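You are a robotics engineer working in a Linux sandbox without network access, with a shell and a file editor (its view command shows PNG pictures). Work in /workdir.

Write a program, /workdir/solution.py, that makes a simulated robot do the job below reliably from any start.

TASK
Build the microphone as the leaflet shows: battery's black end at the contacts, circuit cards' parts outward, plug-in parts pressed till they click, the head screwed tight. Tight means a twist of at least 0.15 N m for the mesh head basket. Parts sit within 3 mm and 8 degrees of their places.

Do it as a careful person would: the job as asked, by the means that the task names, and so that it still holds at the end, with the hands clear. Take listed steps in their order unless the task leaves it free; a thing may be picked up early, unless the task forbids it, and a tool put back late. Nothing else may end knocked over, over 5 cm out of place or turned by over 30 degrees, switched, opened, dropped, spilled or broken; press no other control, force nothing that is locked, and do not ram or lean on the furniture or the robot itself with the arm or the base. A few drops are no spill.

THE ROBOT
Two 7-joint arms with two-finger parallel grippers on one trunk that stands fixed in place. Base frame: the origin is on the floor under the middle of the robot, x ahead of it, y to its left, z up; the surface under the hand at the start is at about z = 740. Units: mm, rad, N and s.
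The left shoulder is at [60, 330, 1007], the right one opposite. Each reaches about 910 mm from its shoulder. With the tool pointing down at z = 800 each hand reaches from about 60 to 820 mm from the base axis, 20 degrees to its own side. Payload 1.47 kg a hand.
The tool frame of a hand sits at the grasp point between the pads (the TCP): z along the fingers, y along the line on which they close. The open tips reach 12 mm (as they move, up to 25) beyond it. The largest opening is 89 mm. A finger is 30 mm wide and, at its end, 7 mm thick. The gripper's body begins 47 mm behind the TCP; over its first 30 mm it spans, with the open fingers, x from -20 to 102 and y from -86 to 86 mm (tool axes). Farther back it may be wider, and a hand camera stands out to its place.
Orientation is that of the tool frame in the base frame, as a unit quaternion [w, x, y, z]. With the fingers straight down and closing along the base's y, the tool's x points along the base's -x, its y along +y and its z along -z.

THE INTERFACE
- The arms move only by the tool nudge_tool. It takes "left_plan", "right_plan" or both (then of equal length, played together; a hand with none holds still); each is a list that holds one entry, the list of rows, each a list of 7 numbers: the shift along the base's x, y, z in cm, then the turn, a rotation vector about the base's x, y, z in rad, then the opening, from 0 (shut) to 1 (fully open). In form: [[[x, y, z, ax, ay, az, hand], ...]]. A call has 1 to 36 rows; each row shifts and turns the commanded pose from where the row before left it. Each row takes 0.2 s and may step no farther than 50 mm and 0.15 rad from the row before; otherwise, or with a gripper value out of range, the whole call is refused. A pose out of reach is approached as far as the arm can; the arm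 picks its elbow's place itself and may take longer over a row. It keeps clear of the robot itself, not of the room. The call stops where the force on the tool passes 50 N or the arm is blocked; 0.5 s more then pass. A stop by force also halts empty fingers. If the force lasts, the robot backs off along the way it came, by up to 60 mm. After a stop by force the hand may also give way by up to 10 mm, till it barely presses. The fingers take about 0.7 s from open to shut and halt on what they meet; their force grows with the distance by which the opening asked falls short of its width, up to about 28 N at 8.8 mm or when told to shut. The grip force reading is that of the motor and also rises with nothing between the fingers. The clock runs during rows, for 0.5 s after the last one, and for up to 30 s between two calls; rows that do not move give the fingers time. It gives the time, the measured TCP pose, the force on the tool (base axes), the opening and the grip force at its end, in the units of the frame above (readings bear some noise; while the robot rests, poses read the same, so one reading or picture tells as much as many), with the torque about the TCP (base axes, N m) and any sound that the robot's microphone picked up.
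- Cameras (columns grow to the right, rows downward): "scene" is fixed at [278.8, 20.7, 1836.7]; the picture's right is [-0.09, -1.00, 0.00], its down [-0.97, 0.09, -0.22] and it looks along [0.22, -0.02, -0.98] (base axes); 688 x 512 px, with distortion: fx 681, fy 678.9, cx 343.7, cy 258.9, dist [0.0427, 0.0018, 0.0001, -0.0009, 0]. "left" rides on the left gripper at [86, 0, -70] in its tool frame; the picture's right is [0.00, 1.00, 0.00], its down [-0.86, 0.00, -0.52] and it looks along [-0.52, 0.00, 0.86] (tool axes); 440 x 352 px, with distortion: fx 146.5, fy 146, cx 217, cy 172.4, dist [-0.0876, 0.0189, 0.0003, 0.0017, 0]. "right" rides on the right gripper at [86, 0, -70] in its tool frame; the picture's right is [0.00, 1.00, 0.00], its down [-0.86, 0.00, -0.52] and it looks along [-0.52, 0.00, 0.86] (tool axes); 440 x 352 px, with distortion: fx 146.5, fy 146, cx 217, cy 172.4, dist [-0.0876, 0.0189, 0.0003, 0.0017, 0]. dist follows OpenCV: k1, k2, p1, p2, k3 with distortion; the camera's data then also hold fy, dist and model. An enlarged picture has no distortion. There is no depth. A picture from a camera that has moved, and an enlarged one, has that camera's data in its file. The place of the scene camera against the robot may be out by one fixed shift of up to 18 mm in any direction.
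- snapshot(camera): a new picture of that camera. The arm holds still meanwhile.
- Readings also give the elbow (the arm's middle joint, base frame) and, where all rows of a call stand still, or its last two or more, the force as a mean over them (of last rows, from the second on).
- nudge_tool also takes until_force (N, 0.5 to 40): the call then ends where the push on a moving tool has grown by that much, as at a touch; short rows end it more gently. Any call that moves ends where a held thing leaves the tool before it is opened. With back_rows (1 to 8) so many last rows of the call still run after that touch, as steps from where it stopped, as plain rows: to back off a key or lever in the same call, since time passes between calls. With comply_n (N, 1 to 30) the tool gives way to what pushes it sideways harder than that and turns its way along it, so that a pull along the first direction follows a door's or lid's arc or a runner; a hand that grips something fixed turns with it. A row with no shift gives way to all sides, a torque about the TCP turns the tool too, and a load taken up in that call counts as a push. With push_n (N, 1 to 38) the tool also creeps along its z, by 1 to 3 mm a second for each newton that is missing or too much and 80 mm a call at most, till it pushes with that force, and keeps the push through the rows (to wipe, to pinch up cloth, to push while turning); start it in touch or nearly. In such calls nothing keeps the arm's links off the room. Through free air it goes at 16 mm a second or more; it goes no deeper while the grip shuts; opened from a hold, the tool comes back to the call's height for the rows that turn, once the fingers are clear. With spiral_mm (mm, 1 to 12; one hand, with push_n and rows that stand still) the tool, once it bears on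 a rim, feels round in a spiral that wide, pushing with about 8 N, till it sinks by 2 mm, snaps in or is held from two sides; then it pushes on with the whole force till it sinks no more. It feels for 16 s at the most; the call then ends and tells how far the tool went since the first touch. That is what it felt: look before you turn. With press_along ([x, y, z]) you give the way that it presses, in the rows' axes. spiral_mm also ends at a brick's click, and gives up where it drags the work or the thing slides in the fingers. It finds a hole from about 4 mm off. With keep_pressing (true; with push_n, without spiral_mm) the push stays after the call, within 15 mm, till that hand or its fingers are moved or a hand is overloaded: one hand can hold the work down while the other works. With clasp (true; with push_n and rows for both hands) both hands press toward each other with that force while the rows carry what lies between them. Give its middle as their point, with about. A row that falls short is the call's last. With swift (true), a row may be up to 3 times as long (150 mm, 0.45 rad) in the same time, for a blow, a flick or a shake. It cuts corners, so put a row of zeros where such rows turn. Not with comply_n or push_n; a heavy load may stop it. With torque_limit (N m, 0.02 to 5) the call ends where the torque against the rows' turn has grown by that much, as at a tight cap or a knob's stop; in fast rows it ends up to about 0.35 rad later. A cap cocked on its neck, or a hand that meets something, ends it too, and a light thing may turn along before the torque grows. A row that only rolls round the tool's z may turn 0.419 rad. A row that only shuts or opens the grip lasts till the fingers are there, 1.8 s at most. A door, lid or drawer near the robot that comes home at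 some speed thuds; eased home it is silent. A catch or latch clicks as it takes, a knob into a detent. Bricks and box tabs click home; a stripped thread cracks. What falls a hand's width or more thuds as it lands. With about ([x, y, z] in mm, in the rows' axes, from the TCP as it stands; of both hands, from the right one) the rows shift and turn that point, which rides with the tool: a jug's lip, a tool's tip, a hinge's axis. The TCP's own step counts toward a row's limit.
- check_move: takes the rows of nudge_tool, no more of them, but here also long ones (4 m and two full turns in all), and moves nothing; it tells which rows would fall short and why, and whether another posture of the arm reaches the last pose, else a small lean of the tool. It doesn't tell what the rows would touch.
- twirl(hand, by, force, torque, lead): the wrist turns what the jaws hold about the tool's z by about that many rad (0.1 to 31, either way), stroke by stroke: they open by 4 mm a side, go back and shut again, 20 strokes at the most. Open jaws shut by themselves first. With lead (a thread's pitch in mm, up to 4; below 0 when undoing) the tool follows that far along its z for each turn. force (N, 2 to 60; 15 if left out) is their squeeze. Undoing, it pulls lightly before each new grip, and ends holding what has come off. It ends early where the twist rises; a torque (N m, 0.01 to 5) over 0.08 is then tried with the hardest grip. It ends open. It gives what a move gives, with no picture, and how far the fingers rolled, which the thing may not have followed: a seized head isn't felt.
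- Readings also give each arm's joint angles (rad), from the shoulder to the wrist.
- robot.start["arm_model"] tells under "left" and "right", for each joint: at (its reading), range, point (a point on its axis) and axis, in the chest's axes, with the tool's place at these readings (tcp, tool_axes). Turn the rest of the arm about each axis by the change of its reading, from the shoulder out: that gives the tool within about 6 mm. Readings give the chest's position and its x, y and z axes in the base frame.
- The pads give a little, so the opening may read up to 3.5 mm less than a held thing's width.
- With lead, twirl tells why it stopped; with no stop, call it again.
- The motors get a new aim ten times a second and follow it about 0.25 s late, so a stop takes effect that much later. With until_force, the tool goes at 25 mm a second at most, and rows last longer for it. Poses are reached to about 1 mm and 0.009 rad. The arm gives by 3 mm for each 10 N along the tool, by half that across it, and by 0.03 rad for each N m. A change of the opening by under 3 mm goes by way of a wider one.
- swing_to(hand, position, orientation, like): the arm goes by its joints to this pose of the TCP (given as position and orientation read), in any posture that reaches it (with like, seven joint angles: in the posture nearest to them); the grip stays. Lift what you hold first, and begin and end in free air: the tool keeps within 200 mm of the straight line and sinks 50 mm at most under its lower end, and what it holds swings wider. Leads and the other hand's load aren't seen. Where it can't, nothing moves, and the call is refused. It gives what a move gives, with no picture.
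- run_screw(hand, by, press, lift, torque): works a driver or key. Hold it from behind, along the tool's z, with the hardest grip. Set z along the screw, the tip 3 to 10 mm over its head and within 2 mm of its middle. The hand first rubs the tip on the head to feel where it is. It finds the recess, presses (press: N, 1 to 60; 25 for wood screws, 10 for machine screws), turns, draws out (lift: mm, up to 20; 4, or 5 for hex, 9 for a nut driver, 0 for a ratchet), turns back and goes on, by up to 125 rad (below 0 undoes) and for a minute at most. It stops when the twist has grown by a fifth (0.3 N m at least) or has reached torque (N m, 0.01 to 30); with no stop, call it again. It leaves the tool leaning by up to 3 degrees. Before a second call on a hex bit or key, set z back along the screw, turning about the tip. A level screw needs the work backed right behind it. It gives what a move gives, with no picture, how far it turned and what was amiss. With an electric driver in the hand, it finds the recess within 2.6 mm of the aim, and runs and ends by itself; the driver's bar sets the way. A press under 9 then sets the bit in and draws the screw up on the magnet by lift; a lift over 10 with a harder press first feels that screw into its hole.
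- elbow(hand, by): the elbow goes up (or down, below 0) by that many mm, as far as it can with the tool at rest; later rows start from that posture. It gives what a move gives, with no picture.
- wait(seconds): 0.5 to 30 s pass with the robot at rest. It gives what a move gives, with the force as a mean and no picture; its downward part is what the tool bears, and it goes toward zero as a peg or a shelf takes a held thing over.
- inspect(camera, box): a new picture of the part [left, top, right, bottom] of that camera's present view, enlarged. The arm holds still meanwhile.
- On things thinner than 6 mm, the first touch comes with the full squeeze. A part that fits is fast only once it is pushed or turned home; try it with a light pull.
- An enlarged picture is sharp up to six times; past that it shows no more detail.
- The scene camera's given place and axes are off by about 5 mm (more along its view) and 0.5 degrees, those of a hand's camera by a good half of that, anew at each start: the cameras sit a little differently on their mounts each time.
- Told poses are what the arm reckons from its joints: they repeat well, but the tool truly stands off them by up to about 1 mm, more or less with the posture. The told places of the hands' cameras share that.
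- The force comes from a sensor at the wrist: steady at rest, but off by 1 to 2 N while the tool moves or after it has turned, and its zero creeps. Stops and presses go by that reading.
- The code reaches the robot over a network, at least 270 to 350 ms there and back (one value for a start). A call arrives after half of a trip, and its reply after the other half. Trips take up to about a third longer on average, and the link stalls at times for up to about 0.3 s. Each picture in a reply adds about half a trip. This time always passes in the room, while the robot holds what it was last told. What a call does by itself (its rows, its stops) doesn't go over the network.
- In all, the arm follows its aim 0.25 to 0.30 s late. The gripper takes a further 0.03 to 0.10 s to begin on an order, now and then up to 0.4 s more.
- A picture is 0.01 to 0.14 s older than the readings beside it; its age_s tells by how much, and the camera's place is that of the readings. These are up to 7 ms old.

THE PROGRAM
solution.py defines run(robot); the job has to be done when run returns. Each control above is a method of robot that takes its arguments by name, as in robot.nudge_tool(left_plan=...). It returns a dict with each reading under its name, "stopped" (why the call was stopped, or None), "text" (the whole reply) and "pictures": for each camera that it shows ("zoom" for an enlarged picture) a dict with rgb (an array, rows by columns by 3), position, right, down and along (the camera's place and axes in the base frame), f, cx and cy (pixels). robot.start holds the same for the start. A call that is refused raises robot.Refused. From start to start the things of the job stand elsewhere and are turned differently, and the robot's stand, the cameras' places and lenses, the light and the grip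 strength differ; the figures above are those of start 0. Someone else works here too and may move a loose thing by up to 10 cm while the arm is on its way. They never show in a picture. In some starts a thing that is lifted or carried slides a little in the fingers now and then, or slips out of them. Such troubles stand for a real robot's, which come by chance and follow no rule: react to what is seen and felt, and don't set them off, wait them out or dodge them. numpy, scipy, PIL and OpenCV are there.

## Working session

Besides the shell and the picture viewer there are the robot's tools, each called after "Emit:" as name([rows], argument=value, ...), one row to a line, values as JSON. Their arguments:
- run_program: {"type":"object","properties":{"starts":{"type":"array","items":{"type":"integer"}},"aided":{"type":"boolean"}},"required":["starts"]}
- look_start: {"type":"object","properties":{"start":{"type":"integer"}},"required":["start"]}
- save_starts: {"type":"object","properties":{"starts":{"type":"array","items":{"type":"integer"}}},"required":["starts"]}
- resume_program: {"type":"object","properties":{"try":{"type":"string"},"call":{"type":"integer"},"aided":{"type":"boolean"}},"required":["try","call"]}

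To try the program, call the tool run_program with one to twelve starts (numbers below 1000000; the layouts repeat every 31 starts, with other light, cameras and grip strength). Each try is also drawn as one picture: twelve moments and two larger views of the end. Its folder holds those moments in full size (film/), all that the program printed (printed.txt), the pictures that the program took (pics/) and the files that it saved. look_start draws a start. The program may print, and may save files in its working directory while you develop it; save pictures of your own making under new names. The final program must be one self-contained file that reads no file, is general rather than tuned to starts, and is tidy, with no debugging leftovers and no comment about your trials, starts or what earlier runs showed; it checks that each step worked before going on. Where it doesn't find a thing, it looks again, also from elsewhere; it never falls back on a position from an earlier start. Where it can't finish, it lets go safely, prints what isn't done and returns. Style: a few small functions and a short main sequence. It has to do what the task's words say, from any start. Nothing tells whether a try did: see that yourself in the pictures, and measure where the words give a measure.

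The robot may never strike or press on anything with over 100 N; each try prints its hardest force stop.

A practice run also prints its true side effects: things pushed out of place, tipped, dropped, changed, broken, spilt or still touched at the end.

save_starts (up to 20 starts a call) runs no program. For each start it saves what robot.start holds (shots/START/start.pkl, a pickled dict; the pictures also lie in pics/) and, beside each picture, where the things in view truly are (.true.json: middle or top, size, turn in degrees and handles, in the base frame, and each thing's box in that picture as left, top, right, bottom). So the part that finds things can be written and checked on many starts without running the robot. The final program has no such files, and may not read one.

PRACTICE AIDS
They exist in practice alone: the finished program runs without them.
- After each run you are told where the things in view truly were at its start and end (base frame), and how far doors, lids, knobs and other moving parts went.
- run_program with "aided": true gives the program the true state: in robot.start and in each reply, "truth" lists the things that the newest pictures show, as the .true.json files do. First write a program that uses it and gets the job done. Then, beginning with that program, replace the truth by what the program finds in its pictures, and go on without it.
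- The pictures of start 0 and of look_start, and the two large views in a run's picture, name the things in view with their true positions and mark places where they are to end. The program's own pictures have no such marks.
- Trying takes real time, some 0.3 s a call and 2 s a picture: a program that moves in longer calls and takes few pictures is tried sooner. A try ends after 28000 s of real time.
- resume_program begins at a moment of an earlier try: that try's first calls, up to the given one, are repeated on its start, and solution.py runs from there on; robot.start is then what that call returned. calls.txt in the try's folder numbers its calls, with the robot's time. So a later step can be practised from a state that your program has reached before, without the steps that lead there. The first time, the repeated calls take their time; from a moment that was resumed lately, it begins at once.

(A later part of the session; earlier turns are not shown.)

```bash
cd /workdir; cat src/a_geometry.py src/b_shapes.py
```

```text
"""Builds the studio microphone kit in the leaflet's order.

The parts are found by fitting their shapes to the pictures, picked with the grip that has most
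room, and set in by feel. Lengths are in mm; a pose is a 4 x 4 matrix in the robot's base frame.
"""
import os; os.environ["OMP_NUM_THREADS"] = os.environ["OPENBLAS_NUM_THREADS"] = "1" #DEV
import contextlib
import copy
import functools
import itertools
from collections import namedtuple

import cv2
import numpy as np
from scipy.linalg import block_diag
from scipy.optimize import linprog
from scipy.spatial import ConvexHull, cKDTree
from scipy.spatial.transform import Rotation

X, Y, Z = np.eye(3)


# ---------------------------------------------------------------- poses

def pose(position=(0, 0, 0), rotation=None):
    T = np.eye(4)
    T[:3, 3] = position
    if rotation is not None:
        T[:3, :3] = rotation
    return T


def turn(axis, degrees):
    return pose(rotation=Rotation.from_rotvec(np.radians(degrees) * np.asarray(axis, float)).as_matrix())


def inverse(T):
    return pose(-T[:3, :3].T @ T[:3, 3], T[:3, :3].T)


def place(T, points):
    return np.asarray(points) @ T[:3, :3].T + T[:3, 3]


def shifted(T, shift):
    return pose(T[:3, 3] + shift, T[:3, :3])


def nudged(T, step, pivot=(0, 0, 0)):
    """T moved by step (a shift and a rotation vector, in the outer frame) about its own point pivot."""
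    R = Rotation.from_rotvec(step[3:]).as_matrix()
    centre = place(T, pivot)
    return pose(centre + step[:3] - R @ centre, R) @ T


def difference(A, B, pivot=(0, 0, 0)):
    """The step that nudges A to B."""
    return np.r_[place(B, pivot) - place(A, pivot), Rotation.from_matrix(B[:3, :3] @ A[:3, :3].T).as_rotvec()]


def norm(v):
    return np.linalg.norm(v, axis=-1)


def unit(v):
    return v / np.maximum(norm(v), 1e-9)[..., None]


def angle(a, b):
    return np.degrees(np.arccos(np.clip(unit(np.asarray(a, float)) @ unit(np.asarray(b, float)), -1, 1)))


def heading(v):
    return np.degrees(np.arctan2(v[1], v[0]))


def backed(T, distance):
    return T @ pose(-distance * Z)


# ---------------------------------------------------------------- shapes

def box(width, depth, z0, z1, x=0.0, y=0.0, tip=0.0):
    """Corners of a box; tip chamfers its lower end."""
    levels = [(z0, tip), (z0 + tip, 0), (z1, 0)] if tip else [(z0, 0), (z1, 0)]
    return np.array([(x + a * (width / 2 - cut), y + b * (depth / 2 - cut), z)
                     for z, cut in levels for a in (-1, 1) for b in (-1, 1)])


def lathe(*profile, x=0.0, y=0.0, sides=40):
    """Corners of a round body with these (diameter, height) rings."""
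    a = np.arange(sides) * 2 * np.pi / sides
    return np.vstack([np.c_[x + d / 2 * np.cos(a), y + d / 2 * np.sin(a), np.full(sides, z)] for d, z in profile])


def drum(diameter, z0, z1, x=0.0, y=0.0):
    return lathe((diameter, z0), (diameter, z1), x=x, y=y, sides=40 if diameter > 12 else 16)


def bore(diameter, z0, z1, lower=0.0, upper=0.0):
    """A round hole with a chamfer of these sizes at its lower and upper end."""
    rings = [(diameter + 2 * lower, z0), (diameter, z0 + lower), (diameter, z1 - upper), (diameter + 2 * upper, z1)]
    return [lathe(a, b) for a, b in zip(rings, rings[1:]) if b[1] > a[1]]


def wheel(diameter, y0, y1, z, x=0.0):
    """Corners of a drum whose axis runs along y."""
    return drum(diameter, y0, y1, x, z)[:, [0, 2, 1]]


class Hull:
    """A convex body, given by its corners."""

    def __init__(self, corners):
        self.hull = ConvexHull(corners)
        self.planes = np.unique(self.hull.equations.round(5), axis=0)

    def depth(self, points):
        """How far the points lie inside; below zero outside."""
        return -(points @ self.planes[:, :3].T + self.planes[:, 3]).max(axis=1)

    def cut(self, starts, ways):
        """Where rays enter and leave; a ray that misses leaves before it enters."""
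        slope = ways @ self.planes[:, :3].T
        slope[np.abs(slope) < 1e-9] = 1e-9
        t = -(starts @ self.planes[:, :3].T + self.planes[:, 3]) / slope
        return np.where(slope < 0, t, -np.inf).max(axis=1), np.where(slope > 0, t, np.inf).min(axis=1)

    def edges(self, step):
        """Rows of point, direction, the normals to both sides and the length stood for."""
        hull, rows = self.hull, []
        for i, (facet, neighbours) in enumerate(zip(hull.simplices, hull.neighbors)):
            for k, j in enumerate(neighbours):
                first, second = hull.equations[i, :3], hull.equations[j, :3]
                if j > i and first @ second < 0.9999:
                    a, b = hull.points[np.delete(facet, k)]
                    n = max(1, round(norm(b - a) / step))
                    rows += [np.r_[a + (b - a) * (m + 0.5) / n, unit(b - a), first, second, norm(b - a) / n]
                             for m in range(n)]
        return np.array(rows)

    def skin(self, step):
        """Rows of point and normal, spread evenly over the surface."""
        a, b, c = self.hull.points[self.hull.simplices].transpose(1, 0, 2)
        areas = np.cumsum(norm(np.cross(b - a, c - a)) / 2)
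        facet = np.searchsorted(areas, np.arange(step ** 2 / 2, areas[-1], step ** 2))
        count = np.arange(len(facet))[:, None]
        s, t = np.sqrt(count * 0.7548777 % 1), count * 0.5698403 % 1
        return np.c_[a[facet] + s * (b - a)[facet] + s * t * (c - b)[facet], self.hull.equations[facet, :3]]


class Piece:
    """A convex body of one paint, less some convex holes."""

    def __init__(self, paint, corners, *holes):
        self.paint, self.corners = paint, corners
        self.body, self.holes = Hull(corners), [Hull(hole) for hole in holes]
        self.centre = (corners.min(axis=0) + corners.max(axis=0)) / 2
        self.radius = norm(corners - self.centre).max()

    def moved(self, T):
        return Piece(self.paint, place(T, self.corners), *[place(T, hole.hull.points) for hole in self.holes])

    def holds(self, points):
        inside = self.body.depth(points) > 0
        for hole in self.holes:
            inside &= hole.depth(points) < -0.01
        return inside

    def blocks(self, starts, ways):
        """Which rays meet this piece."""
        hit = np.zeros(len(starts), bool)
        near = np.flatnonzero(norm(np.cross(self.centre - starts, ways)) < self.radius)
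        enter, leave = self.body.cut(starts[near], ways[near])
        enter = np.maximum(enter, 0.3)
        gaps = [hole.cut(starts[near], ways[near]) for hole in self.holes]
        for first, last in gaps + gaps[::-1]:
            enter = np.where((first < enter + 0.1) & (last > enter), last, enter)
        hit[near] = leave > enter + 0.1
        return hit

    def edges(self, step):
        """The body's edges, the holes' mouths and the lines where two holes join."""
        rows = [self.body.edges(step)]
        for k, hole in enumerate(self.holes):
            rows[0] = rows[0][hole.depth(rows[0][:, :3]) < -0.01]
            rim = hole.edges(step)
            depth = -(rim[:, :3] @ self.body.planes[:, :3].T + self.body.planes[:, 3])
            mouth = (np.sum(np.abs(depth) < 0.01, axis=1) == 1) & (depth.min(axis=1) > -0.01)
            joint = np.abs(self.holes[k - 1].depth(rim[:, :3])) < (0.01 if k else 0)
            rim[:, 6:9] = np.where(mouth[:, None], self.body.planes[depth.argmin(axis=1), :3], -rim[:, 6:9] - rim[:, 9:12])
            rim[:, 9:12] = 0
            rows.append(rim[mouth | joint])
        return np.vstack(rows)

    def skin(self, step):
        rows = np.vstack([self.body.skin(step)] + [hole.skin(step) * [1, 1, 1, -1, -1, -1] for hole in self.holes])
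        return rows[self.holds(rows[:, :3] - 0.05 * rows[:, 3:])]


class Shape:
    """A rigid thing made of pieces, with points on its edges and on its surface."""

    def __init__(self, *pieces):
        self.pieces = pieces
        self.corners = np.vstack([piece.corners for piece in pieces])
        low, high = self.corners.min(axis=0), self.corners.max(axis=0)
        self.centre, self.size = (low + high) / 2, high - low
        self.radius = norm(self.corners - self.centre).max()
        self.step = float(np.clip(self.radius / 11, 1.3, 4.0))
        edges = [piece.edges(min(self.step, 2.0)) for piece in pieces]
        for k, earlier in enumerate(edges):
            for later in edges[k + 1:]:
                later[cKDTree(earlier[:, :3]).query(later[:, :3])[0] < 0.8, 12] *= 0.3
        self.edges = np.vstack(edges)
        skins = [piece.skin(self.step) for piece in pieces]
        skin = np.vstack(skins)
        bare = ~np.any([piece.holds(skin[:, :3] + 0.05 * skin[:, 3:]) for piece in pieces], axis=0)
        self.skin = skin[bare]
        self.points = np.vstack([self.skin[:, :3], self.edges[:, :3]])
        self.paints = np.repeat([piece.paint for piece in pieces], [len(rows) for rows in skins])[bare]

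    def hides(self, points, eye):
        ways = unit(eye - points)
        return np.any([piece.blocks(points, ways) for piece in self.pieces], axis=0)

    def outline(self, eye):
        """The rows of the edge points that show from eye: creases and the silhouette."""
        rows = self.edges
        way = eye - rows[:, :3]
        first, second = np.sum(rows[:, 6:9] * way, axis=1) > 0, np.sum(rows[:, 9:12] * way, axis=1) > 0
        crease = np.sum(rows[:, 6:9] * rows[:, 9:12], axis=1) < 0.75
        rows = rows[(first != second) | (crease & first)]
        return rows[~self.hides(rows[:, :3], eye)]

    def face(self, eye):
        """The rows of the surface points that show from eye, their paints and the areas that they show."""
        slant = np.sum(self.skin[:, 3:] * unit(eye - self.skin[:, :3]), axis=1)
        seen = np.flatnonzero(slant > 0.05)
        seen = seen[~self.hides(self.skin[seen, :3], eye)]
        return self.skin[seen], self.paints[seen], slant[seen] * self.step ** 2


# ---------------------------------------------------------------- the kit

def rounded(width, depth, radius, z0, z1):
    return np.vstack([lathe((2 * radius, z0), (2 * radius, z1), x=a * (width / 2 - radius), y=b * (depth / 2 - radius),
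                            sides=16) for a in (-1, 1) for b in (-1, 1)])


TABLE = 740.0
TOP = 24.0  # height of the desk base's top face
MAT = np.array([845.0, 325.5, 9.0])

SHAPES = {
    "base": Shape(
        Piece("slate", rounded(199.3, 169.3, 18, 1, TOP)),
        Piece("steel", drum(25.9, TOP, TOP + 14, y=40), box(16.7, 8.6, TOP, TOP + 14, y=40)),
        Piece("steel", box(23.6, 16.7, TOP, TOP + 14, y=-45), box(12.8, 6.7, TOP, TOP + 14, y=-45)),
        Piece("grey", np.vstack([box(8, 8, TOP, TOP + 6.5, 66, 5), box(5.4, 5.4, TOP, TOP + 9, 66, 5)])),
        Piece("steel", lathe((5.9, TOP), (5.9, TOP + 12), (3.7, TOP + 15), x=66, y=-48, sides=16)),
        Piece("steel", lathe((11.6, TOP), (11.6, TOP + 1.8), x=66, y=-48, sides=6)),
        Piece("slate", box(33.4, 16.4, TOP, TOP + 12, -66, -4.65), box(27.6, 13.5, TOP, TOP + 12, -66, -6.1)),
        Piece("slate", box(33.4, 16.4, TOP, TOP + 12, -66, -45.35), box(27.6, 13.5, TOP, TOP + 12, -66, -43.9))),
    "battery": Shape(
        Piece("yellow", box(26.1, 33.6, 0, 16.4, y=-7.5)),
        Piece("black", box(26.1, 10.4, 0, 16.4, y=14.5)),
        Piece("steel", wheel(7.8, 19.7, 24.2, 8.3, -6.4)),
        Piece("steel", wheel(6.2, 19.7, 24.2, 8.3, 6.4))),
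    "rubber ring": Shape(Piece("red", drum(43.3, 0, 13), *bore(27, 0, 13, 1.5, 1.5))),
    "mute cap": Shape(Piece("red", box(17.5, 17.5, 0, 14.7), box(8.5, 8.5, 0, 9))),
    "gain knob": Shape(Piece("steel", lathe((25.3, 0), (25.3, 12), (24.2, 16.6), (22.5, 17.7)), drum(7.5, 0, 12))),
    "battery cover": Shape(Piece("grey", box(40.6, 63.6, 0, 21.5), box(35, 58.2, 0, 19))),
    "frame": Shape(
        Piece("steel", box(16, 8, 0, 12, tip=2)),
        Piece("steel", lathe((36, 12), (46.8, 24.2), (48, 32.2))),
        Piece("steel", lathe((41.2, 32.2), (41.2, 36.6), (37, 38.3))),
        *[Piece("gold", box(7.1, 15.9, 38.3, 104, x=14.7 * side), box(3, 2.7, 38.3, 104, 12.65 * side, 4.2),
                box(3, 2.7, 38.3, 104, 12.65 * side, -4.2)) for side in (-1, 1)],
        *[Piece("steel", lathe((3.5, 104), (3.5, 110), (1.6, 112), x=16.45 * side, sides=12)) for side in (-1, 1)]),
    "card": Shape(
        Piece("green", box(27.7, 1.9, 0, 62)),
        Piece("blue", drum(5.4, 20, 32, 5.7, -3.8)),
        Piece("red", box(9, 4.9, 20, 31, -3.1, -3.4)),
        Piece("black", box(14, 2, 37, 43, y=-1.95))),
    "tube": Shape(Piece("teal", drum(47.9, 0, 72), *bore(42, 0, 72, 1.2, 1.2))),
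    "deck": Shape(
        Piece("steel", drum(51.7, 0, 4), drum(4.3, 0, 4, 16.45), drum(4.3, 0, 4, -16.45)),
        Piece("steel", drum(43.1, 4, 18.8), drum(39, 4, 18.8)),
        Piece("steel", box(18.5, 13.7, 4, 13), box(10.7, 6.7, 4, 13))),
    "saddle": Shape(
        Piece("black", box(10, 6, 0, 8, tip=1.8)),
        Piece("black", box(17.7, 12.9, 8, 24.9), box(8.7, 4.7, 17, 24.9))),
    "capsule": Shape(
        Piece("gold", box(8, 4, 0, 6.9, tip=1.3)),
        Piece("gold", box(13.8, 8.9, 6.9, 11.5)),
        Piece("steel", wheel(29.7, -4.5, 4.5, 25.1)),
        Piece("gold", wheel(22.9, -4.7, 4.7, 25.1))),
    "brass ring": Shape(Piece("gold", drum(51.5, 0, 7.9), *bore(44.6, 0, 7.9, 1.2, 1.2))),
    "basket": Shape(
        Piece("steel", drum(51.4, 0, 11.9), *bore(44.8, 0, 11.9, 1.4)),
        Piece("mesh", drum(50.2, 11.9, 56.8), drum(44.8, 11.9, 56.8)),
        Piece("steel", lathe((50.2, 56.8), (49, 60.5), (46.3, 64), (39.4, 68), (28, 71), (10, 72.7)))),
    "pop filter": Shape(
        Piece("black", box(12, 6, 0, 12, tip=1.8)),
        Piece("black", box(19.2, 13.4, 12, 44)),
        Piece("black", drum(7.5, 44, 109)),
        Piece("black", wheel(89.7, -4.9, 4.9, 153), wheel(77.4, -4.9, -1, 153), wheel(77.4, 1, 4.9, 153))),
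    "mat": Shape(Piece("mat", box(*MAT[:2], -1, 0))),
    "holders": Shape(
        *[Piece("wood", box(41.8, 16, 0, 13.7, x, 105), box(29, 3, 0, 13.7, x, 105)) for x in (-260, -335)],
        Piece("wood", box(40, 40, 0, 13.7, -175, 100), box(17, 9, 0, 13.7, -175, 100)),
        Piece("wood", box(25.6, 21.6, 0, 9, -375, 0), box(11, 7, 0, 9, -375, 0)),
        Piece("wood", box(25.6, 21.6, 0, 8.6, -330, -90), box(9, 5, 0, 8.6, -330, -90)),
        Piece("wood", drum(50, 0, 12, 185, 5)), Piece("wood", drum(40, 12, 18.5, 185, 5)),
        Piece("wood", box(40, 34, 0, 13.7, 320, 65), box(13, 7, 0, 13.7, 320, 65))),
    "leaflet": Shape(Piece("paper", place(turn(X, -20), box(420, 3, 0, 297)))),
}
MAT_WITH_HOLDERS = Shape(*SHAPES["mat"].pieces, *SHAPES["holders"].pieces)


class Setback(Exception):
    """A step did not work out."""


class Thing:
    def __init__(self, kind, T=None):
        self.kind, self.shape, self.pose = kind, SHAPES[kind], T
        self.quality, self.examined, self.not_at = 0.0, False, []

    @property
    def centre(self):
        return place(self.pose, self.shape.centre)

    @property
    def corners(self):
        return place(self.pose, self.shape.corners)


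class Floor:
    """What things rest on: the table and the mat and, if its pose is given, the desk base and the holders."""

    def __init__(self, mat, base=None):
        self.mat, self.slabs = mat, [(mat, MAT)]
        blocks = [(mat, piece) for piece in SHAPES["holders"].pieces] + [(base, SHAPES["base"].pieces[0])]
        for T, piece in blocks if base is not None else ():
            size = np.ptp(piece.corners, axis=0)
            self.slabs.append((T @ pose(piece.centre + size[2] / 2 * Z), size))

    def height(self, points, margin=0.0):
        """The height under these points, with all slabs widened by margin."""
        z = self.mat[2, 3] - MAT[2]
        for T, size in self.slabs:
            x, y, above = np.moveaxis(place(inverse(T), points), -1, 0)
            z = np.where((np.abs(x) < size[0] / 2 + margin) & (np.abs(y) < size[1] / 2 + margin), points[..., 2] - above, z)
        return z


# A pinch: a frame in the part whose x is the closing line, the width there, and the patch that the
# pads may hold (from, to along the frame's y; from, to along its z).
Pinch = namedtuple("Pinch", "frame width across heights")
# A part: how many turns about its axis look alike (0 if round), its weight in N, the height of its
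# centre of mass, and its pinches.
Part = namedtuple("Part", "turns weight middle pinches")
FRONT, SIDE = np.eye(4), turn(Z, 90)


def all_round(width, heights, step):
    return [Pinch(turn(Z, degrees), width, (0, 0), heights) for degrees in range(0, 180, step)]


def endwise(length, across, along):
    return Pinch(pose(length / 2 * Z) @ turn(Y, 90), length, across, along)


PARTS = {
    "base": Part(1, 8.0, 12, []),
    "battery": Part(1, 0.5, 8, [Pinch(FRONT, 26.4, (-23, 19), (1, 15.5)), Pinch(SIDE, 48.7, (-9, 9), (5, 12)),
                                endwise(16.6, (-23, 19), (-12, 12))]),
    "rubber ring": Part(0, 0.15, 6.5, [Pinch(FRONT, 43.7, (0, 0), (0, 13))]),
    "mute cap": Part(4, 0.05, 8, [Pinch(FRONT, 17.8, (-8, 8), (0, 14.5)), endwise(14.8, (-8, 8), (-8, 8))]),
    "gain knob": Part(0, 0.2, 9, [Pinch(FRONT, 25.3, (0, 0), (0, 12))]),
    "battery cover": Part(2, 0.2, 14, [Pinch(FRONT, 40.6, (-31, 31), (0, 21)), Pinch(SIDE, 63.6, (-20, 20), (0, 21))]),
    "frame": Part(2, 1.2, 38, [Pinch(SIDE, 16, (-18, 18), (40, 104)), Pinch(FRONT, 36.5, (-8, 8), (40, 104)),
                               *all_round(48, (24.2, 32.2), 20)]),
    "card": Part(1, 0.1, 30, [Pinch(SIDE, 2, (-14, 14), (50, 62)), Pinch(FRONT, 27.8, (-1, 1), (14, 62)),
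                              Pinch(pose(0.4 * X), 16.1, (-5, -2), (20, 31))]),
    "tube": Part(0, 1.0, 36, [Pinch(FRONT, 48, (0, 0), (0, 72))]),
    "deck": Part(2, 0.6, 6, [*all_round(43, (5, 18.5), 15), *all_round(51.8, (0, 4), 45)]),
    "saddle": Part(2, 0.05, 15, [Pinch(SIDE, 13, (-8.5, 8.5), (8, 25)), Pinch(FRONT, 17.8, (-6, 6), (8, 25)),
                                 endwise(25, (-3, 3), (-4, 4))]),
    "capsule": Part(2, 0.2, 23, [Pinch(SIDE, 9.8, (-10, 10), (16, 36)), endwise(40, (-2, 2), (-2, 2)),
                                 *[Pinch(pose(25.1 * Z) @ turn(Y, a), 29.9, (-4.5, 4.5), (0, 0)) for a in (0, 20, 40)]]),
    "brass ring": Part(0, 0.4, 4, [Pinch(FRONT, 51.6, (0, 0), (0, 8))]),
    "basket": Part(0, 0.6, 36, [Pinch(FRONT, 50.8, (0, 0), (13, 58))]),
    "pop filter": Part(2, 0.4, 115, [Pinch(SIDE, 10, (-10, 10), (190, 197)), Pinch(SIDE, 14, (-9, 9), (12, 44)),
                                     Pinch(FRONT, 20, (-6, 6), (12, 44)), *all_round(7.6, (46, 106), 20)]),
}
REVERSIBLE = ("rubber ring", "tube", "brass ring")

# Where parts stand in their holders, on the mat.
HELD = [("card", pose((-260, 105.3, 0)) @ turn(X, 2)), ("card", pose((-335, 105.3, 0)) @ turn(X, 2)),
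        ("brass ring", pose((185, 5, 12))), ("pop filter", pose((320, 65, 2)))]

# A step of the leaflet: the part, its place on the base, how far above that it first touches, how
# far above it the fingers may let go (the least first), and whether it clicks.
Step = namedtuple("Step", "kind seat entry drops clicks")

STEPS = [
    Step("battery", pose((-66, -25.3, TOP)), 12, (6, 8), False),
    Step("rubber ring", pose((0, 40, TOP)), 14, (0,), False),
    Step("mute cap", pose((66, 5, TOP + 2)), 7, (0,), True),
    Step("gain knob", pose((66, -48, TOP + 3)), 12, (0,), True),
    Step("battery cover", pose((-66, -25, TOP)), 12, (0,), True),
    Step("frame", pose((0, 40, 26)), 12, (0,), True),
    Step("card", pose((0, 35.8, 64.3)), 66, (22, 34, 46), False),
    Step("card", pose((0, 44.2, 64.3)) @ turn(Z, 180), 66, (22, 34, 46), False),
    Step("tube", pose((0, 40, 58.2)), 76, (0,), False),
    Step("deck", pose((0, 40, 130)), 8, (0,), True),
    Step("saddle", pose((0, 40, 136)), 8, (0,), True),
    Step("capsule", pose((0, 40, 154)), 7, (0,), True),
    Step("brass ring", pose((0, 40, 134)), 15, (2,), False),
    Step("basket", pose((0, 40, 142)), 7, (7,), False),
    Step("pop filter", pose((0, -45, 26)), 12, (0,), True),
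]
```

```bash
cd /workdir; cat src/c_fit.py src/d_find.py
```

```text
# ---------------------------------------------------------------- fitting shapes to pictures

SIZE_WEIGHT = 1 / 0.2 ** 2  # rounded edges make a shape look smaller or larger by about 0.2 mm


class View:
    """A picture without distortion, and the pose of the camera that took it."""

    def __init__(self, rgb, camera, f, centre, tool, opening):
        self.rgb, self.camera, self.f, self.centre = rgb, camera, f, np.asarray(centre, float)
        self.tool, self.opening = tool, opening
        self.blockers = [(hand_shape(round(opening)), tool)]
        smooth = cv2.GaussianBlur(rgb.astype(np.float32), (0, 0), 1.0)
        vivid = 2 * smooth - smooth.mean(axis=2, keepdims=True)
        self.slopes = [cv2.Sobel(vivid, cv2.CV_32F, *d, ksize=1) / 2 for d in ((1, 0), (0, 1))]
        grain = np.percentile(norm(self.slopes[0][::3, ::3]), 30)
        self.faint = 0.5 + 1.5 * float(grain) + 0.012 * norm(cv2.blur(smooth, (7, 7)))

    @property
    def eye(self):
        return self.camera[:3, 3]

    def unblocked(self, count):
        """The same view with only so many of its blockers: the hand is the first, its load the second."""
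        view = copy.copy(self)
        view.blockers = self.blockers[:count]
        return view

    def project(self, points):
        local = place(inverse(self.camera), points)
        return self.centre + self.f * local[..., :2] / np.maximum(local[..., 2:], 1.0)

    def scale(self, point):
        """Pixels per mm at this point."""
        return self.f / max((point - self.eye) @ self.camera[:3, 2], 1.0)

    def on_level(self, pixels, z):
        """The points at height z that show at these pixels."""
        flat = (np.asarray(pixels, float) - self.centre) / self.f
        ways = np.concatenate([flat, np.ones_like(flat[..., :1])], axis=-1) @ self.camera[:3, :3].T
        return self.eye + ways * ((z - self.eye[2]) / ways[..., 2])[..., None]

    def mask(self, corners, margin=0.0):
        """The pixels that a convex body with these corners covers, widened by margin mm."""
        canvas = np.zeros(self.rgb.shape[:2], np.uint8)
        corners = corners[(corners - self.eye) @ self.camera[:3, 2] > 5]
        if len(corners):
            outline = cv2.convexHull(self.project(corners).round().astype(np.int32))
            cv2.fillConvexPoly(canvas, outline, 1)
            cv2.polylines(canvas, [outline], True, 1, int(2 * margin * min(self.scale(corners.mean(axis=0)), 10)) + 1)
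        return canvas > 0

    def shows(self, points, others=()):
        """Which points lie in the picture, hidden neither by the hand nor by the others (shape, pose)."""
        uv = self.project(points)
        seen = np.all((uv > 2) & (uv < np.array(self.rgb.shape[1::-1]) - 3), axis=1)
        for shape, T in [*self.blockers, *others]:
            centre = place(T, shape.centre)
            near = seen & (norm(np.cross(centre - points, unit(self.eye - points))) < shape.radius)
            if near.any():
                seen[near] = ~shape.hides(place(inverse(T), points[near]), place(inverse(T), self.eye))
        return seen

    def outline(self, shape, T, others=()):
        """The edge points of a shape that show: places, pixels, normals in the picture and lengths in mm."""
        rows = shape.outline(place(inverse(T), self.eye))
        rows = rows[self.shows(place(T, rows[:, :3]), others)]
        points = place(T, rows[:, :3])
        uv = self.project(points)
        along = (self.project(place(T, rows[:, :3] + 0.1 * rows[:, 3:6])) - uv) / 0.1
        lengths = rows[:, 12] * norm(along) / self.scale(place(T, shape.centre))
        return points, uv, unit(along)[:, ::-1] * [1, -1], lengths

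    def edges_near(self, uv, normals, reach):
        """For each pixel the offsets of the four clearest edges along its normal, and their clarity (0 to 1)."""
        steps = np.arange(-reach - 1, reach + 2)
        along = normals[:, ::-1] * [-1, 1]
        slope_x = slope_y = 0
        for aside in (-1.5, 0, 1.5):
            grid = ((uv + aside * along)[:, None] + steps[:, None] * normals[:, None]).astype(np.float32)
            slope_x = slope_x + cv2.remap(self.slopes[0], grid, None, cv2.INTER_LINEAR) / 3
            slope_y = slope_y + cv2.remap(self.slopes[1], grid, None, cv2.INTER_LINEAR) / 3
        across = norm(slope_x * normals[:, :1, None] + slope_y * normals[:, 1:, None])
        askew = norm(slope_x * along[:, :1, None] + slope_y * along[:, 1:, None])
        before, here, after = across[:, :-2], across[:, 1:-1], across[:, 2:]
        strength = np.maximum(here - askew[:, 1:-1], 0) * ((here >= before) & (here > after))
        strength /= cv2.remap(self.faint, grid, None, cv2.INTER_NEAREST, borderMode=cv2.BORDER_REPLICATE)[:, 1:-1]
        offsets = steps[1:-1] + np.clip((before - after) / np.minimum(2 * (before + after - 2 * here), -1e-6), -1, 1)
        best = np.argsort(-strength, axis=1)[:, :4]
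        strength = np.take_along_axis(strength, best, 1)
        return np.take_along_axis(offsets, best, 1), strength ** 2 / (strength ** 2 + 1)


def trust(shift, tilt, axes=np.eye(3), pivot=(0, 0, 0)):
    """Weights for a pose known to so many mm along, and degrees about, axes through pivot (from the centre)."""
    weights, lever = np.zeros((6, 6)), np.eye(6)
    lever[:3, 3:] = np.cross(np.eye(3), pivot).T
    weights[:3, :3] = axes @ np.diag(np.ones(3) / np.square(shift)) @ axes.T
    weights[3:, 3:] = axes @ np.diag(np.ones(3) / np.square(np.radians(tilt))) @ axes.T
    return lever.T @ weights @ lever


def match_edges(view, shape, T, others, reach):
    """Edges within reach (mm) of a shape's outline: offsets in mm, clarities, lengths, and how the
    outline shifts with a step of the shape, with its size and with a step of the camera in the tool's axes."""
    points, uv, normals, lengths = view.outline(shape, T, others)
    if not len(points):
        return np.zeros((0, 4)), np.zeros((0, 4)), lengths, np.zeros((0, 13))
    centre, R, tool_axes = place(T, shape.centre), view.camera[:3, :3], view.tool[:3, :3]
    scale = view.scale(centre)
    offsets, clarity = view.edges_near(uv, normals, int(max(3, reach * scale)))
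    flat = (uv - view.centre) / view.f
    way = np.c_[normals, -np.sum(normals * flat, axis=1)] @ R.T
    way *= (view.f / scale / ((points - view.eye) @ R[:, 2]))[:, None]
    slopes = np.c_[way, np.cross(points - centre, way), np.sum((points - centre) * way, axis=1) / shape.radius,
                   -way @ tool_axes, -np.cross(points - view.eye, way) @ tool_axes]
    return offsets / scale, clarity, lengths, slopes


def solve_step(matches, spreads, weights, pull):
    """The step that brings the outlines onto their edges, against a prior that pulls toward a step."""
    offsets, clarity, lengths, slopes = (np.concatenate(part) for part in zip(*matches))
    slopes, step = slopes[:, :len(pull)], np.zeros(len(pull))
    for spread in spreads:
        belief = clarity * np.exp(-0.5 * ((offsets - (slopes @ step)[:, None]) / spread) ** 2)
        belief *= (0.1 * lengths / (belief.sum(axis=1) + 0.15))[:, None] / max(spread, 0.3) ** 2
        step = np.linalg.solve(slopes.T @ (belief.sum(axis=1)[:, None] * slopes) + weights,
                               slopes.T @ (belief * offsets).sum(axis=1) + weights @ pull)
    return step


def edge_stages(views, point, reach):
    """Pairs of search reach and spreads, from coarse to as fine as the pictures allow."""
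    finest = max(0.22, 0.7 / max(view.scale(point) for view in views))
    widths = [w for w in (8.0, 4.0, 2.0, 1.0) if 2.5 * finest < w <= max(reach, 1.0)]
    return [(w * 1.5, np.geomspace(w / 2, w / 4, 6)) for w in widths] + [(4 * finest, [finest] * 6)]


def fit(shape, T, views, weights, others=(), reach=4.0, anchor=None):
    """The pose near T in which the shape's outline lies on the edges of the views."""
    anchor = T if anchor is None else anchor
    for width, spreads in edge_stages(views, place(T, shape.centre), reach):
        matches = [match_edges(view, shape, T, others, width) for view in views]
        pull = np.r_[difference(T, anchor, shape.centre), 0]
        T = nudged(T, solve_step(matches, spreads, block_diag(weights, SIZE_WEIGHT), pull)[:6], shape.centre)
    return T


def support(shape, T, views, others=()):
    """The share of the outline that lies on edges, and the length of the outline that shows."""
    found = total = 0.0
    for view in views:
        spread = max(0.35, 0.8 / view.scale(place(T, shape.centre)))
        offsets, clarity, lengths, _ = match_edges(view, shape, T, others, 2.5 * spread)
        found += lengths @ (clarity * np.exp(-0.5 * (offsets / spread) ** 2)).max(axis=1, initial=0)
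        total += lengths.sum()
    return found / max(total, 1.0), total


def fit_mount(shape, T, views, fingers):
    """The shape's pose, and the step (in the tool's axes) that corrects the camera that took all these views.

    The fingers are seen too, and the arm's told pose may be off a little in each view.
    """
    anchor, given, count = T, [view.camera for view in views], len(views)
    steps = np.zeros((count + 1, 6))
    weights = block_diag(trust(20, (0.4, 0.4, 5)), SIZE_WEIGHT, trust(3, 0.35), *[trust(0.5, 0.05)] * count)
    coarse, fine = edge_stages(views, T[:3, 3], 8.0), edge_stages(views, T[:3, 3], 2.0)
    for stage, (width, spreads) in enumerate(coarse + fine):
        matches = []
        for k, view in enumerate(views):
            *found, slopes = match_edges(view, shape, T, (), width)
            matches.append((*found, np.c_[slopes, np.kron(np.eye(count)[k], slopes[:, 7:])]))
            if stage >= len(coarse):
                bare = view.unblocked(0)
                bare.camera = remounted(given[k], view.tool, steps[0])
                *found, slopes = match_edges(bare, fingers, view.tool, (), width)
                matches.append((*found, np.c_[slopes * (np.arange(13) > 6), np.zeros((len(slopes), 6 * count))]))
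        step = solve_step(matches, spreads, weights, np.r_[difference(T, anchor, shape.centre), 0, -steps.ravel()])
        T, steps = nudged(T, step[:6], shape.centre), steps + step[7:].reshape(-1, 6)
        for view, camera, own in zip(views, given, steps[1:]):
            view.camera = remounted(camera, view.tool, steps[0] + own)
    return T, steps[0]


def remounted(camera, tool, step):
    return tool @ nudged(inverse(tool) @ camera, step)


# ---------------------------------------------------------------- finding things

# Brightness, redness and blueness of each paint against the mat's, and how widely they vary.
PAINTS = {
    "mat": ((-0.1, 0, 0), (0.35, 0.025, 0.03)),
    "table": ((0.1, 0.24, -0.15), (0.35, 0.035, 0.045)),
    "wood": ((-0.2, 0.33, -0.26), (0.4, 0.05, 0.07)),
    "paper": ((0.3, 0.16, 0.03), (0.3, 0.035, 0.045)),
    "slate": ((-0.5, 0.11, 0.1), (0.25, 0.035, 0.045)),
    "grey": ((0.1, 0.11, 0.1), (0.3, 0.035, 0.045)),
    "black": ((-0.95, 0.11, 0.06), (0.45, 0.055, 0.06)),
    "steel": ((0.2, 0.13, 0.05), (0.5, 0.04, 0.07)),
    "mesh": ((-0.5, 0.1, 0.01), (0.45, 0.08, 0.07)),
    "red": ((-0.6, 0.92, 0.02), (0.45, 0.25, 0.08)),
    "yellow": ((0.1, 0.31, -0.75), (0.35, 0.08, 0.35)),
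    "gold": ((0, 0.27, -0.55), (0.55, 0.12, 0.35)),
    "teal": ((-0.55, -0.4, 0.05), (0.45, 0.22, 0.08)),
    "green": ((-0.4, -0.2, -0.27), (0.35, 0.2, 0.1)),
    "blue": ((-0.5, -0.06, 0.44), (0.4, 0.1, 0.15)),
}
GLARE = np.array([(0.65, 0.13, 0.03), (0.2, 0.04, 0.06)])
GLARES = {"yellow": {0: 1, 0.5: 0.5}, "gold": {0: 1, 0.5: 0.3, 1: 0.2}, "steel": {0: 1, 1: 0.3}, "black": {0: 1, 0.3: 0.3},
          "red": {0: 1, 0.4: 0.3}, "teal": {0: 1, 0.4: 0.3}}
MIRRORS = ("steel", "gold")
LAYER = {paint: k for k, paint in enumerate(PAINTS)}
EDGE_WORTH = 5.0  # a millimetre of edge counts as much as so many square millimetres of paint
BENCH = np.array([[-600, -270], [460, 340]])  # where parts are sought, in the mat's frame

Guess = namedtuple("Guess", "score pose quality")


def tints(rgb):
    """Brightness, redness and blueness."""
    light = np.log(rgb.astype(np.float32) + 10)
    return np.stack([light[..., 1], light[..., 0] - light[..., 1], light[..., 2] - light[..., 1]], axis=-1)


def mat_tint(view):
    """The mat's tint in an overview: it is the greenest of the large, light surfaces."""
    tint = tints(cv2.blur(view.rgb, (5, 5))[::4, ::4]).reshape(-1, 3)
    tint = tint[tint[:, 0] > np.percentile(tint[:, 0], 75) - 0.8]
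    return np.median(tint[np.abs(tint[:, 1] - np.percentile(tint[:, 1], 15)) < 0.04], axis=0)


def paint_odds(tint, paint):
    """How likely a paint is to look like this, in plain light or with some glare on it."""
    odds, plain = 0, np.array(PAINTS[paint])
    for glare, chance in GLARES.get(paint, {0: 1}).items():
        mean, spread = np.float32(plain + glare * (GLARE - plain))
        odds += np.float32(chance / spread.prod()) * np.exp(-0.5 * np.sum(((tint - mean) / spread) ** 2, axis=-1))
    return odds


def weave(view, scale):
    """How much each pixel looks like fine mesh, from 0 to 1."""
    light = np.log(view.rgb.mean(axis=2, dtype=np.float32) + 10)
    ripple = np.abs(light - cv2.GaussianBlur(light, (0, 0), 1.2 * scale))
    ripple = cv2.medianBlur(np.uint8(np.minimum(ripple * 1000, 255)), int(5 * scale) | 1).astype(np.float32)
    return np.clip(ripple / (np.median(ripple) + 3) / 2 - 1, 0, 1)


def edge_map(view, radians, scale):
    """How clear an edge with this normal lies near each pixel, from 0 to 1."""
    (x, y), c, s = view.slopes, np.float32(np.cos(radians)), np.float32(np.sin(radians))
    strength = np.maximum(norm(c * x + s * y) - norm(c * y - s * x), 0) / view.faint
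    clarity = cv2.blur(strength ** 2 / (strength ** 2 + 2), (3, 3))
    return cv2.GaussianBlur(cv2.dilate(clarity, np.ones((int(scale) | 1,) * 2)), (0, 0), 0.6 * scale)


def large_patches(mask):
    """The pixels (column, row) of a mask's large patches."""
    mask = cv2.morphologyEx(mask.astype(np.uint8), cv2.MORPH_OPEN, np.ones((15, 15)))
    _, labels, stats, _ = cv2.connectedComponentsWithStats(mask)
    return np.argwhere((mask > 0) & (stats[labels, cv2.CC_STAT_AREA] > 20000))[:, ::-1]


class Sight:
    """What each pixel of a view tells, in per cent, for each paint and for edges of eight directions."""

    def __init__(self, view, white, point, base=None):
        self.view, scale = view, view.scale(point)
        tint = tints(cv2.GaussianBlur(view.rgb, (0, 0), 1.2)) - white
        for paint in ("mat", "table", "slate"):
            mean = np.array(PAINTS[paint][0])
            alike = norm(tint[..., 1:] - mean[1:]) < 0.04
            if alike.mean() > 0.08:
                tint[..., 0] -= np.median(tint[alike, 0]) - mean[0] - 0.1
                break
        woven = weave(view, scale)
        odds = [paint_odds(tint, paint) * (0.05 + 6 * woven if paint == "mesh" else 1) + 5 for paint in PAINTS]
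        ground, top = (odds[0] + odds[1] - 10) * (1 - 0.98 * woven) + 5, functools.reduce(np.maximum, odds)
        if base is not None:
            ground = np.where(view.mask(place(base, SHAPES["base"].pieces[0].corners)), odds[LAYER["slate"]], ground)
        self.bare = [(odds[k] == top) & (top > 100) for k in (0, 1)]
        self.maps = np.zeros((len(PAINTS) + 8, *top.shape), np.int8)
        for k, paint in enumerate(PAINTS):
            evidence = np.tanh(np.log(odds[k] / ground) / 3) - 0.7 * np.tanh(np.log(top / odds[k]) / 6)
            self.maps[k] = 100 * np.maximum(evidence, -0.2 if paint == "mesh" else -1)
        for k in range(8):
            self.maps[len(PAINTS) + k] = 100 * edge_map(view, k * np.pi / 8, scale) - 35
        self.free = np.ones(top.shape, bool)
        self.free[[0, -1]] = self.free[:, [0, -1]] = False
        for shape, T in view.blockers:
            self.cover(shape.pieces, T)

    def cover(self, pieces, T):
        """Strikes out the pixels that these pieces account for."""
        for piece in pieces:
            self.free &= ~self.view.mask(place(T, piece.corners), 1.0)

    def keep_to_table(self):
        pixels = large_patches(self.bare[0] | self.bare[1])
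        if len(pixels):
            self.free &= self.view.mask(self.view.on_level(cv2.convexHull(pixels.astype(np.int32))[:, 0], TABLE))

    def rate(self, shape, T, shifts=np.zeros((1, 2))):
        """How well the picture bears out a shape at T, shifted by each of these (x, y); and the best it could do."""
        view = self.view
        rows, paints, areas = shape.face(place(inverse(T), view.eye))
        areas *= np.where(np.isin(paints, MIRRORS) & (rows[:, 3:] @ T[2, :3] < 0.4), 0.3, 1)
        every = len(rows) // 400 + 1
        edge_points, _, normals, lengths = view.outline(shape, T)
        ways = np.round(np.arctan2(normals[:, 1], normals[:, 0]) * 8 / np.pi).astype(int) % 8
        points = np.vstack([place(T, rows[::every, :3]), edge_points])
        layers = np.r_[[LAYER[paint] for paint in paints[::every]], len(PAINTS) + ways].astype(int)
        weights = np.r_[areas[::every] * every, EDGE_WORTH * lengths]
        uv = view.project(points)
        uv = uv + np.einsum("sk,knc->snc", shifts, [view.project(points + way) - uv for way in (X, Y)])
        u, v = np.clip(uv.round(), 0, np.array(self.free.shape[::-1]) - 1).astype(int).transpose(2, 0, 1)
        return (self.maps[layers, v, u] * self.free[v, u]) @ weights / 100, weights.sum()

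    def seeds(self, shape, mat, count):
        """The places on the bench where this shape's paints gather."""
        view, paints = self.view, np.unique(shape.paints)
        evidence = np.maximum(self.maps[[LAYER[paint] for paint in paints]].max(axis=0), 0) * self.free / np.float32(100)
        pixels = np.stack(np.meshgrid(*[np.arange(0, size, 4) for size in self.free.shape[::-1]]), axis=-1)
        points = view.on_level(pixels, TABLE + 5 + np.median(shape.size) / 2)
        local = place(inverse(mat), points)[..., :2]
        evidence = cv2.blur(evidence, (4, 4))[::4, ::4] * np.all((local > BENCH[0]) & (local < BENCH[1]), axis=-1)
        spread = shape.radius * view.scale(points.mean(axis=(0, 1))) / 4
        heat = cv2.GaussianBlur(evidence, (0, 0), 0.45 * spread) - 0.6 * cv2.GaussianBlur(evidence, (0, 0), 1.3 * spread)
        peaks = (heat >= cv2.dilate(heat, np.ones((int(spread) | 1,) * 2))) & (heat > 0.25 * heat.max()) & (heat > 0.02)
        return points[peaks][np.argsort(-heat[peaks])[:count]]


def settle(kind, T, floor, margin=0.0):
    """The pose in which a part at T comes to rest."""
    middle = PARTS[kind].middle * Z
    for _ in range(5):
        points = place(T, np.vstack([SHAPES[kind].points, SHAPES[kind].corners]))
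        arms, heights = points - place(T, middle), points[:, 2] - floor.height(points, margin)
        low = heights < heights.min() + 0.2 * SHAPES[kind].radius
        rise, *tilt = linprog([1, 0, 0], -np.c_[np.ones(len(arms)), arms[:, 1], -arms[:, 0]][low], heights[low],
                              bounds=[(None, None), (-0.1, 0.1), (-0.1, 0.1)]).x
        T = nudged(T, np.r_[0, 0, rise, tilt, 0], middle)
    return T


@functools.cache
def rests(kind):
    """The ways in which a part can lie on a level floor, with its centre over the origin."""
    shape, turns = SHAPES[kind], PARTS[kind].turns
    rolls = range(0, 360 // turns if turns else 1, 30 if kind == "frame" else 90)
    sides = [turn(X, 90) @ turn(Z, roll) for roll in rolls] + [turn(X, 180)] * (kind not in (*REVERSIBLE, "battery"))
    found = []
    for side in [np.eye(4)] + sides * (kind != "base"):
        T = settle(kind, side, Floor(np.eye(4)))
        if angle(T[2, :3], side[2, :3]) < 20:
            repeats = turns if side[2, 2] ** 2 > 0.5 else 1 + (kind in REVERSIBLE)
            T = shifted(T, -place(T, shape.centre) * [1, 1, 0])
            found += [turn(Z, yaw) @ T for yaw in range(0, 360 // repeats if repeats else 1, 10)]
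    return found


def grid(reach, step):
    steps = np.arange(-(reach // step), reach // step + 1) * step
    return np.array(list(itertools.product(steps, steps)))


def best_shift(shape, T, sights, shifts):
    scores = sum(sight.rate(shape, T, shifts)[0] for sight in sights)
    return Guess(scores.max(), shifted(T, [*shifts[scores.argmax()], 0]), 0)


def judge(shape, T, sights, others=()):
    """A guess with its score, and that as a share of what a perfect picture would give."""
    share, length = support(shape, T, [sight.view for sight in sights], others)
    ratings = [sight.rate(shape, T) for sight in sights]
    score = max(0, sum(scores[0] for scores, _ in ratings) + EDGE_WORTH * (share - 0.4) * length)
    return Guess(score * (0.8 if T[2, 2] < -0.5 else 1), T, score / (sum(most for _, most in ratings) + 1))


def distinct(shape, poses, shift, radians, count):
    """The first of these poses that differ from one another."""
    chosen = []
    for T in poses:
        steps = [difference(T, other, shape.centre) for other in chosen]
        if len(chosen) < count and all(norm(step[:3]) > shift or norm(step[3:]) > radians for step in steps):
            chosen.append(T)
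    return chosen


def rest_fit(kind, T, views, floor, others=(), reach=4.0):
    """Fits a part that rests somewhere near T."""
    shape = SHAPES[kind]
    T = fit(shape, T, views, trust((9, 9, 3), (5, 5, 9)), others, reach)
    resting = settle(kind, T, floor, -1.0)
    step = difference(T, resting, shape.centre)
    resting = fit(shape, T, views, trust((5, 5, 0.5), (1, 1, 5)), others, 2.0, resting)
    if abs(step[2]) < 2.5 and norm(step[3:]) < 0.08:
        return resting
    propped = fit(shape, T, views, trust(3, 5), others, 2.0)
    return propped if support(shape, propped, views, others)[0] > support(shape, resting, views, others)[0] + 0.08 else resting


def search(kind, seed, sights, floor, others=(), tries=3):
    """Poses in which a part may lie near the point seed."""
    shape, views = SHAPES[kind], [sight.view for sight in sights]
    shifts = grid(0.35 * shape.radius + 5, 1.2 * shape.step)
    rough = [best_shift(shape, shifted(T, [*seed[:2], floor.height(seed)]), sights, shifts) for T in rests(kind)]
    rough = [guess.pose for guess in sorted(rough, key=lambda guess: -guess.score) if guess.score > 0]
    return [rest_fit(kind, resting, views, floor, others, 8.0 if kind == "base" else 4.0)
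            for T in distinct(shape, rough, shape.radius / 2, 0.45, tries)
            for resting in distinct(shape, [settle(kind, T, floor, margin) for margin in (-4, 4)], 2, 0.05, 2)]


def find_mat(sights):
    """The mat's pose, from overviews."""
    points = [sight.view.on_level(large_patches(sight.bare[0])[::5], TABLE + MAT[2]) for sight in sights]
    middle, size, degrees = cv2.minAreaRect(np.vstack(points)[:, :2].astype(np.float32))
    if np.abs(np.sort(size)[::-1] - MAT[:2]).max() > 60:
        raise Setback("the mat is not to be seen")
    ways = [pose((*middle, TABLE + MAT[2])) @ turn(Z, degrees + 90 * (size[0] < size[1]) + flip) for flip in (0, 180)]
    rough = max((best_shift(SHAPES["holders"], T, sights, grid(24, 3)) for T in ways), key=lambda guess: guess.score)
    return fit(MAT_WITH_HOLDERS, rough.pose, [sight.view for sight in sights], trust((9, 9, 0.1), (0.02, 0.02, 2)), reach=8.0)


def find_leaflet(sights, mat):
    guesses = [best_shift(SHAPES["leaflet"], mat @ pose((0, 260, -MAT[2])) @ turn(Z, yaw), sights, grid(170, 7))
               for yaw in range(-24, 25, 3)]
    return fit_leaflet(max(guesses, key=lambda guess: guess.score).pose, sights)


def fit_leaflet(T, sights):
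    shape, weights, views = SHAPES["leaflet"], trust((9, 9, 0.05), (0.02, 0.02, 3)), [sight.view for sight in sights]
    fits = [fit(shape, T @ pose(aside * X), views, weights, reach=8.0) for aside in range(-40, 41, 10)]
    return max(fits, key=lambda T: judge(shape, T, sights).score)


def weighed(part, guess):
    """A guess that counts for more where the part was last seen, and for less where it was sought in vain."""
    centre, odds = place(guess.pose, part.shape.centre), 0.7 if guess.pose[2, 2] < -0.5 else 1.0
    odds *= 0.3 ** sum(norm(centre - old) < 15 for old in part.not_at)
    odds *= 1.4 if part.pose is not None and norm(centre - part.centre) < 8 else 1.0
    return guess._replace(score=odds * guess.score * guess.quality ** POWER)


POWER = 0.5


def lead(shape, guesses):
    """By how much the first guess beats the best one in another place."""
    centres = [place(guess.pose, shape.centre) for guess in guesses]
    rivals = [guess.score for guess, centre in zip(guesses, centres) if norm(centre - centres[0]) > shape.radius]
    return guesses[0].score - max(rivals, default=0) if guesses else -np.inf


def find_parts(parts, sights, floor):
    """Gives each part the pose in which it shows in the overviews, or none; the least doubtful goes first."""
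    tried = {(part, sight): ([], []) for part in parts for sight in sights}
    for (part, sight), (_, poses) in tried.items():
        if part.pose is not None:
            poses.append(fit(part.shape, part.pose, [sight.view], trust((2, 2, 0.5), 1), reach=2.0))

    def ranked(part):
        guesses = []
        for sight in sights:
            seeds, poses = tried[part, sight]
            for seed in sight.seeds(part.shape, floor.mat, 4):
                if all(norm(seed - old) > 8 for old in seeds):
                    seeds.append(seed)
                    poses += search(part.kind, seed, [sight], floor)
            judged = [weighed(part, judge(part.shape, T, [sight])) for T in poses]
            guesses += [guess for guess in judged if guess.quality > 0.08]
            poses[:] = [guess.pose for guess in judged if guess.quality > 0.08]
        return sorted(guesses, key=lambda guess: -guess.score)

    left = list(parts)
    while left:
        part, guesses = max([(part, ranked(part)) for part in left], key=lambda pair: lead(pair[0].shape, pair[1]))
        left.remove(part)
        _, part.pose, part.quality = guesses[0] if guesses else Guess(0, None, 0)
        part.examined = False
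        for sight in sights if guesses else ():
            sight.cover(part.shape.pieces, part.pose)
```

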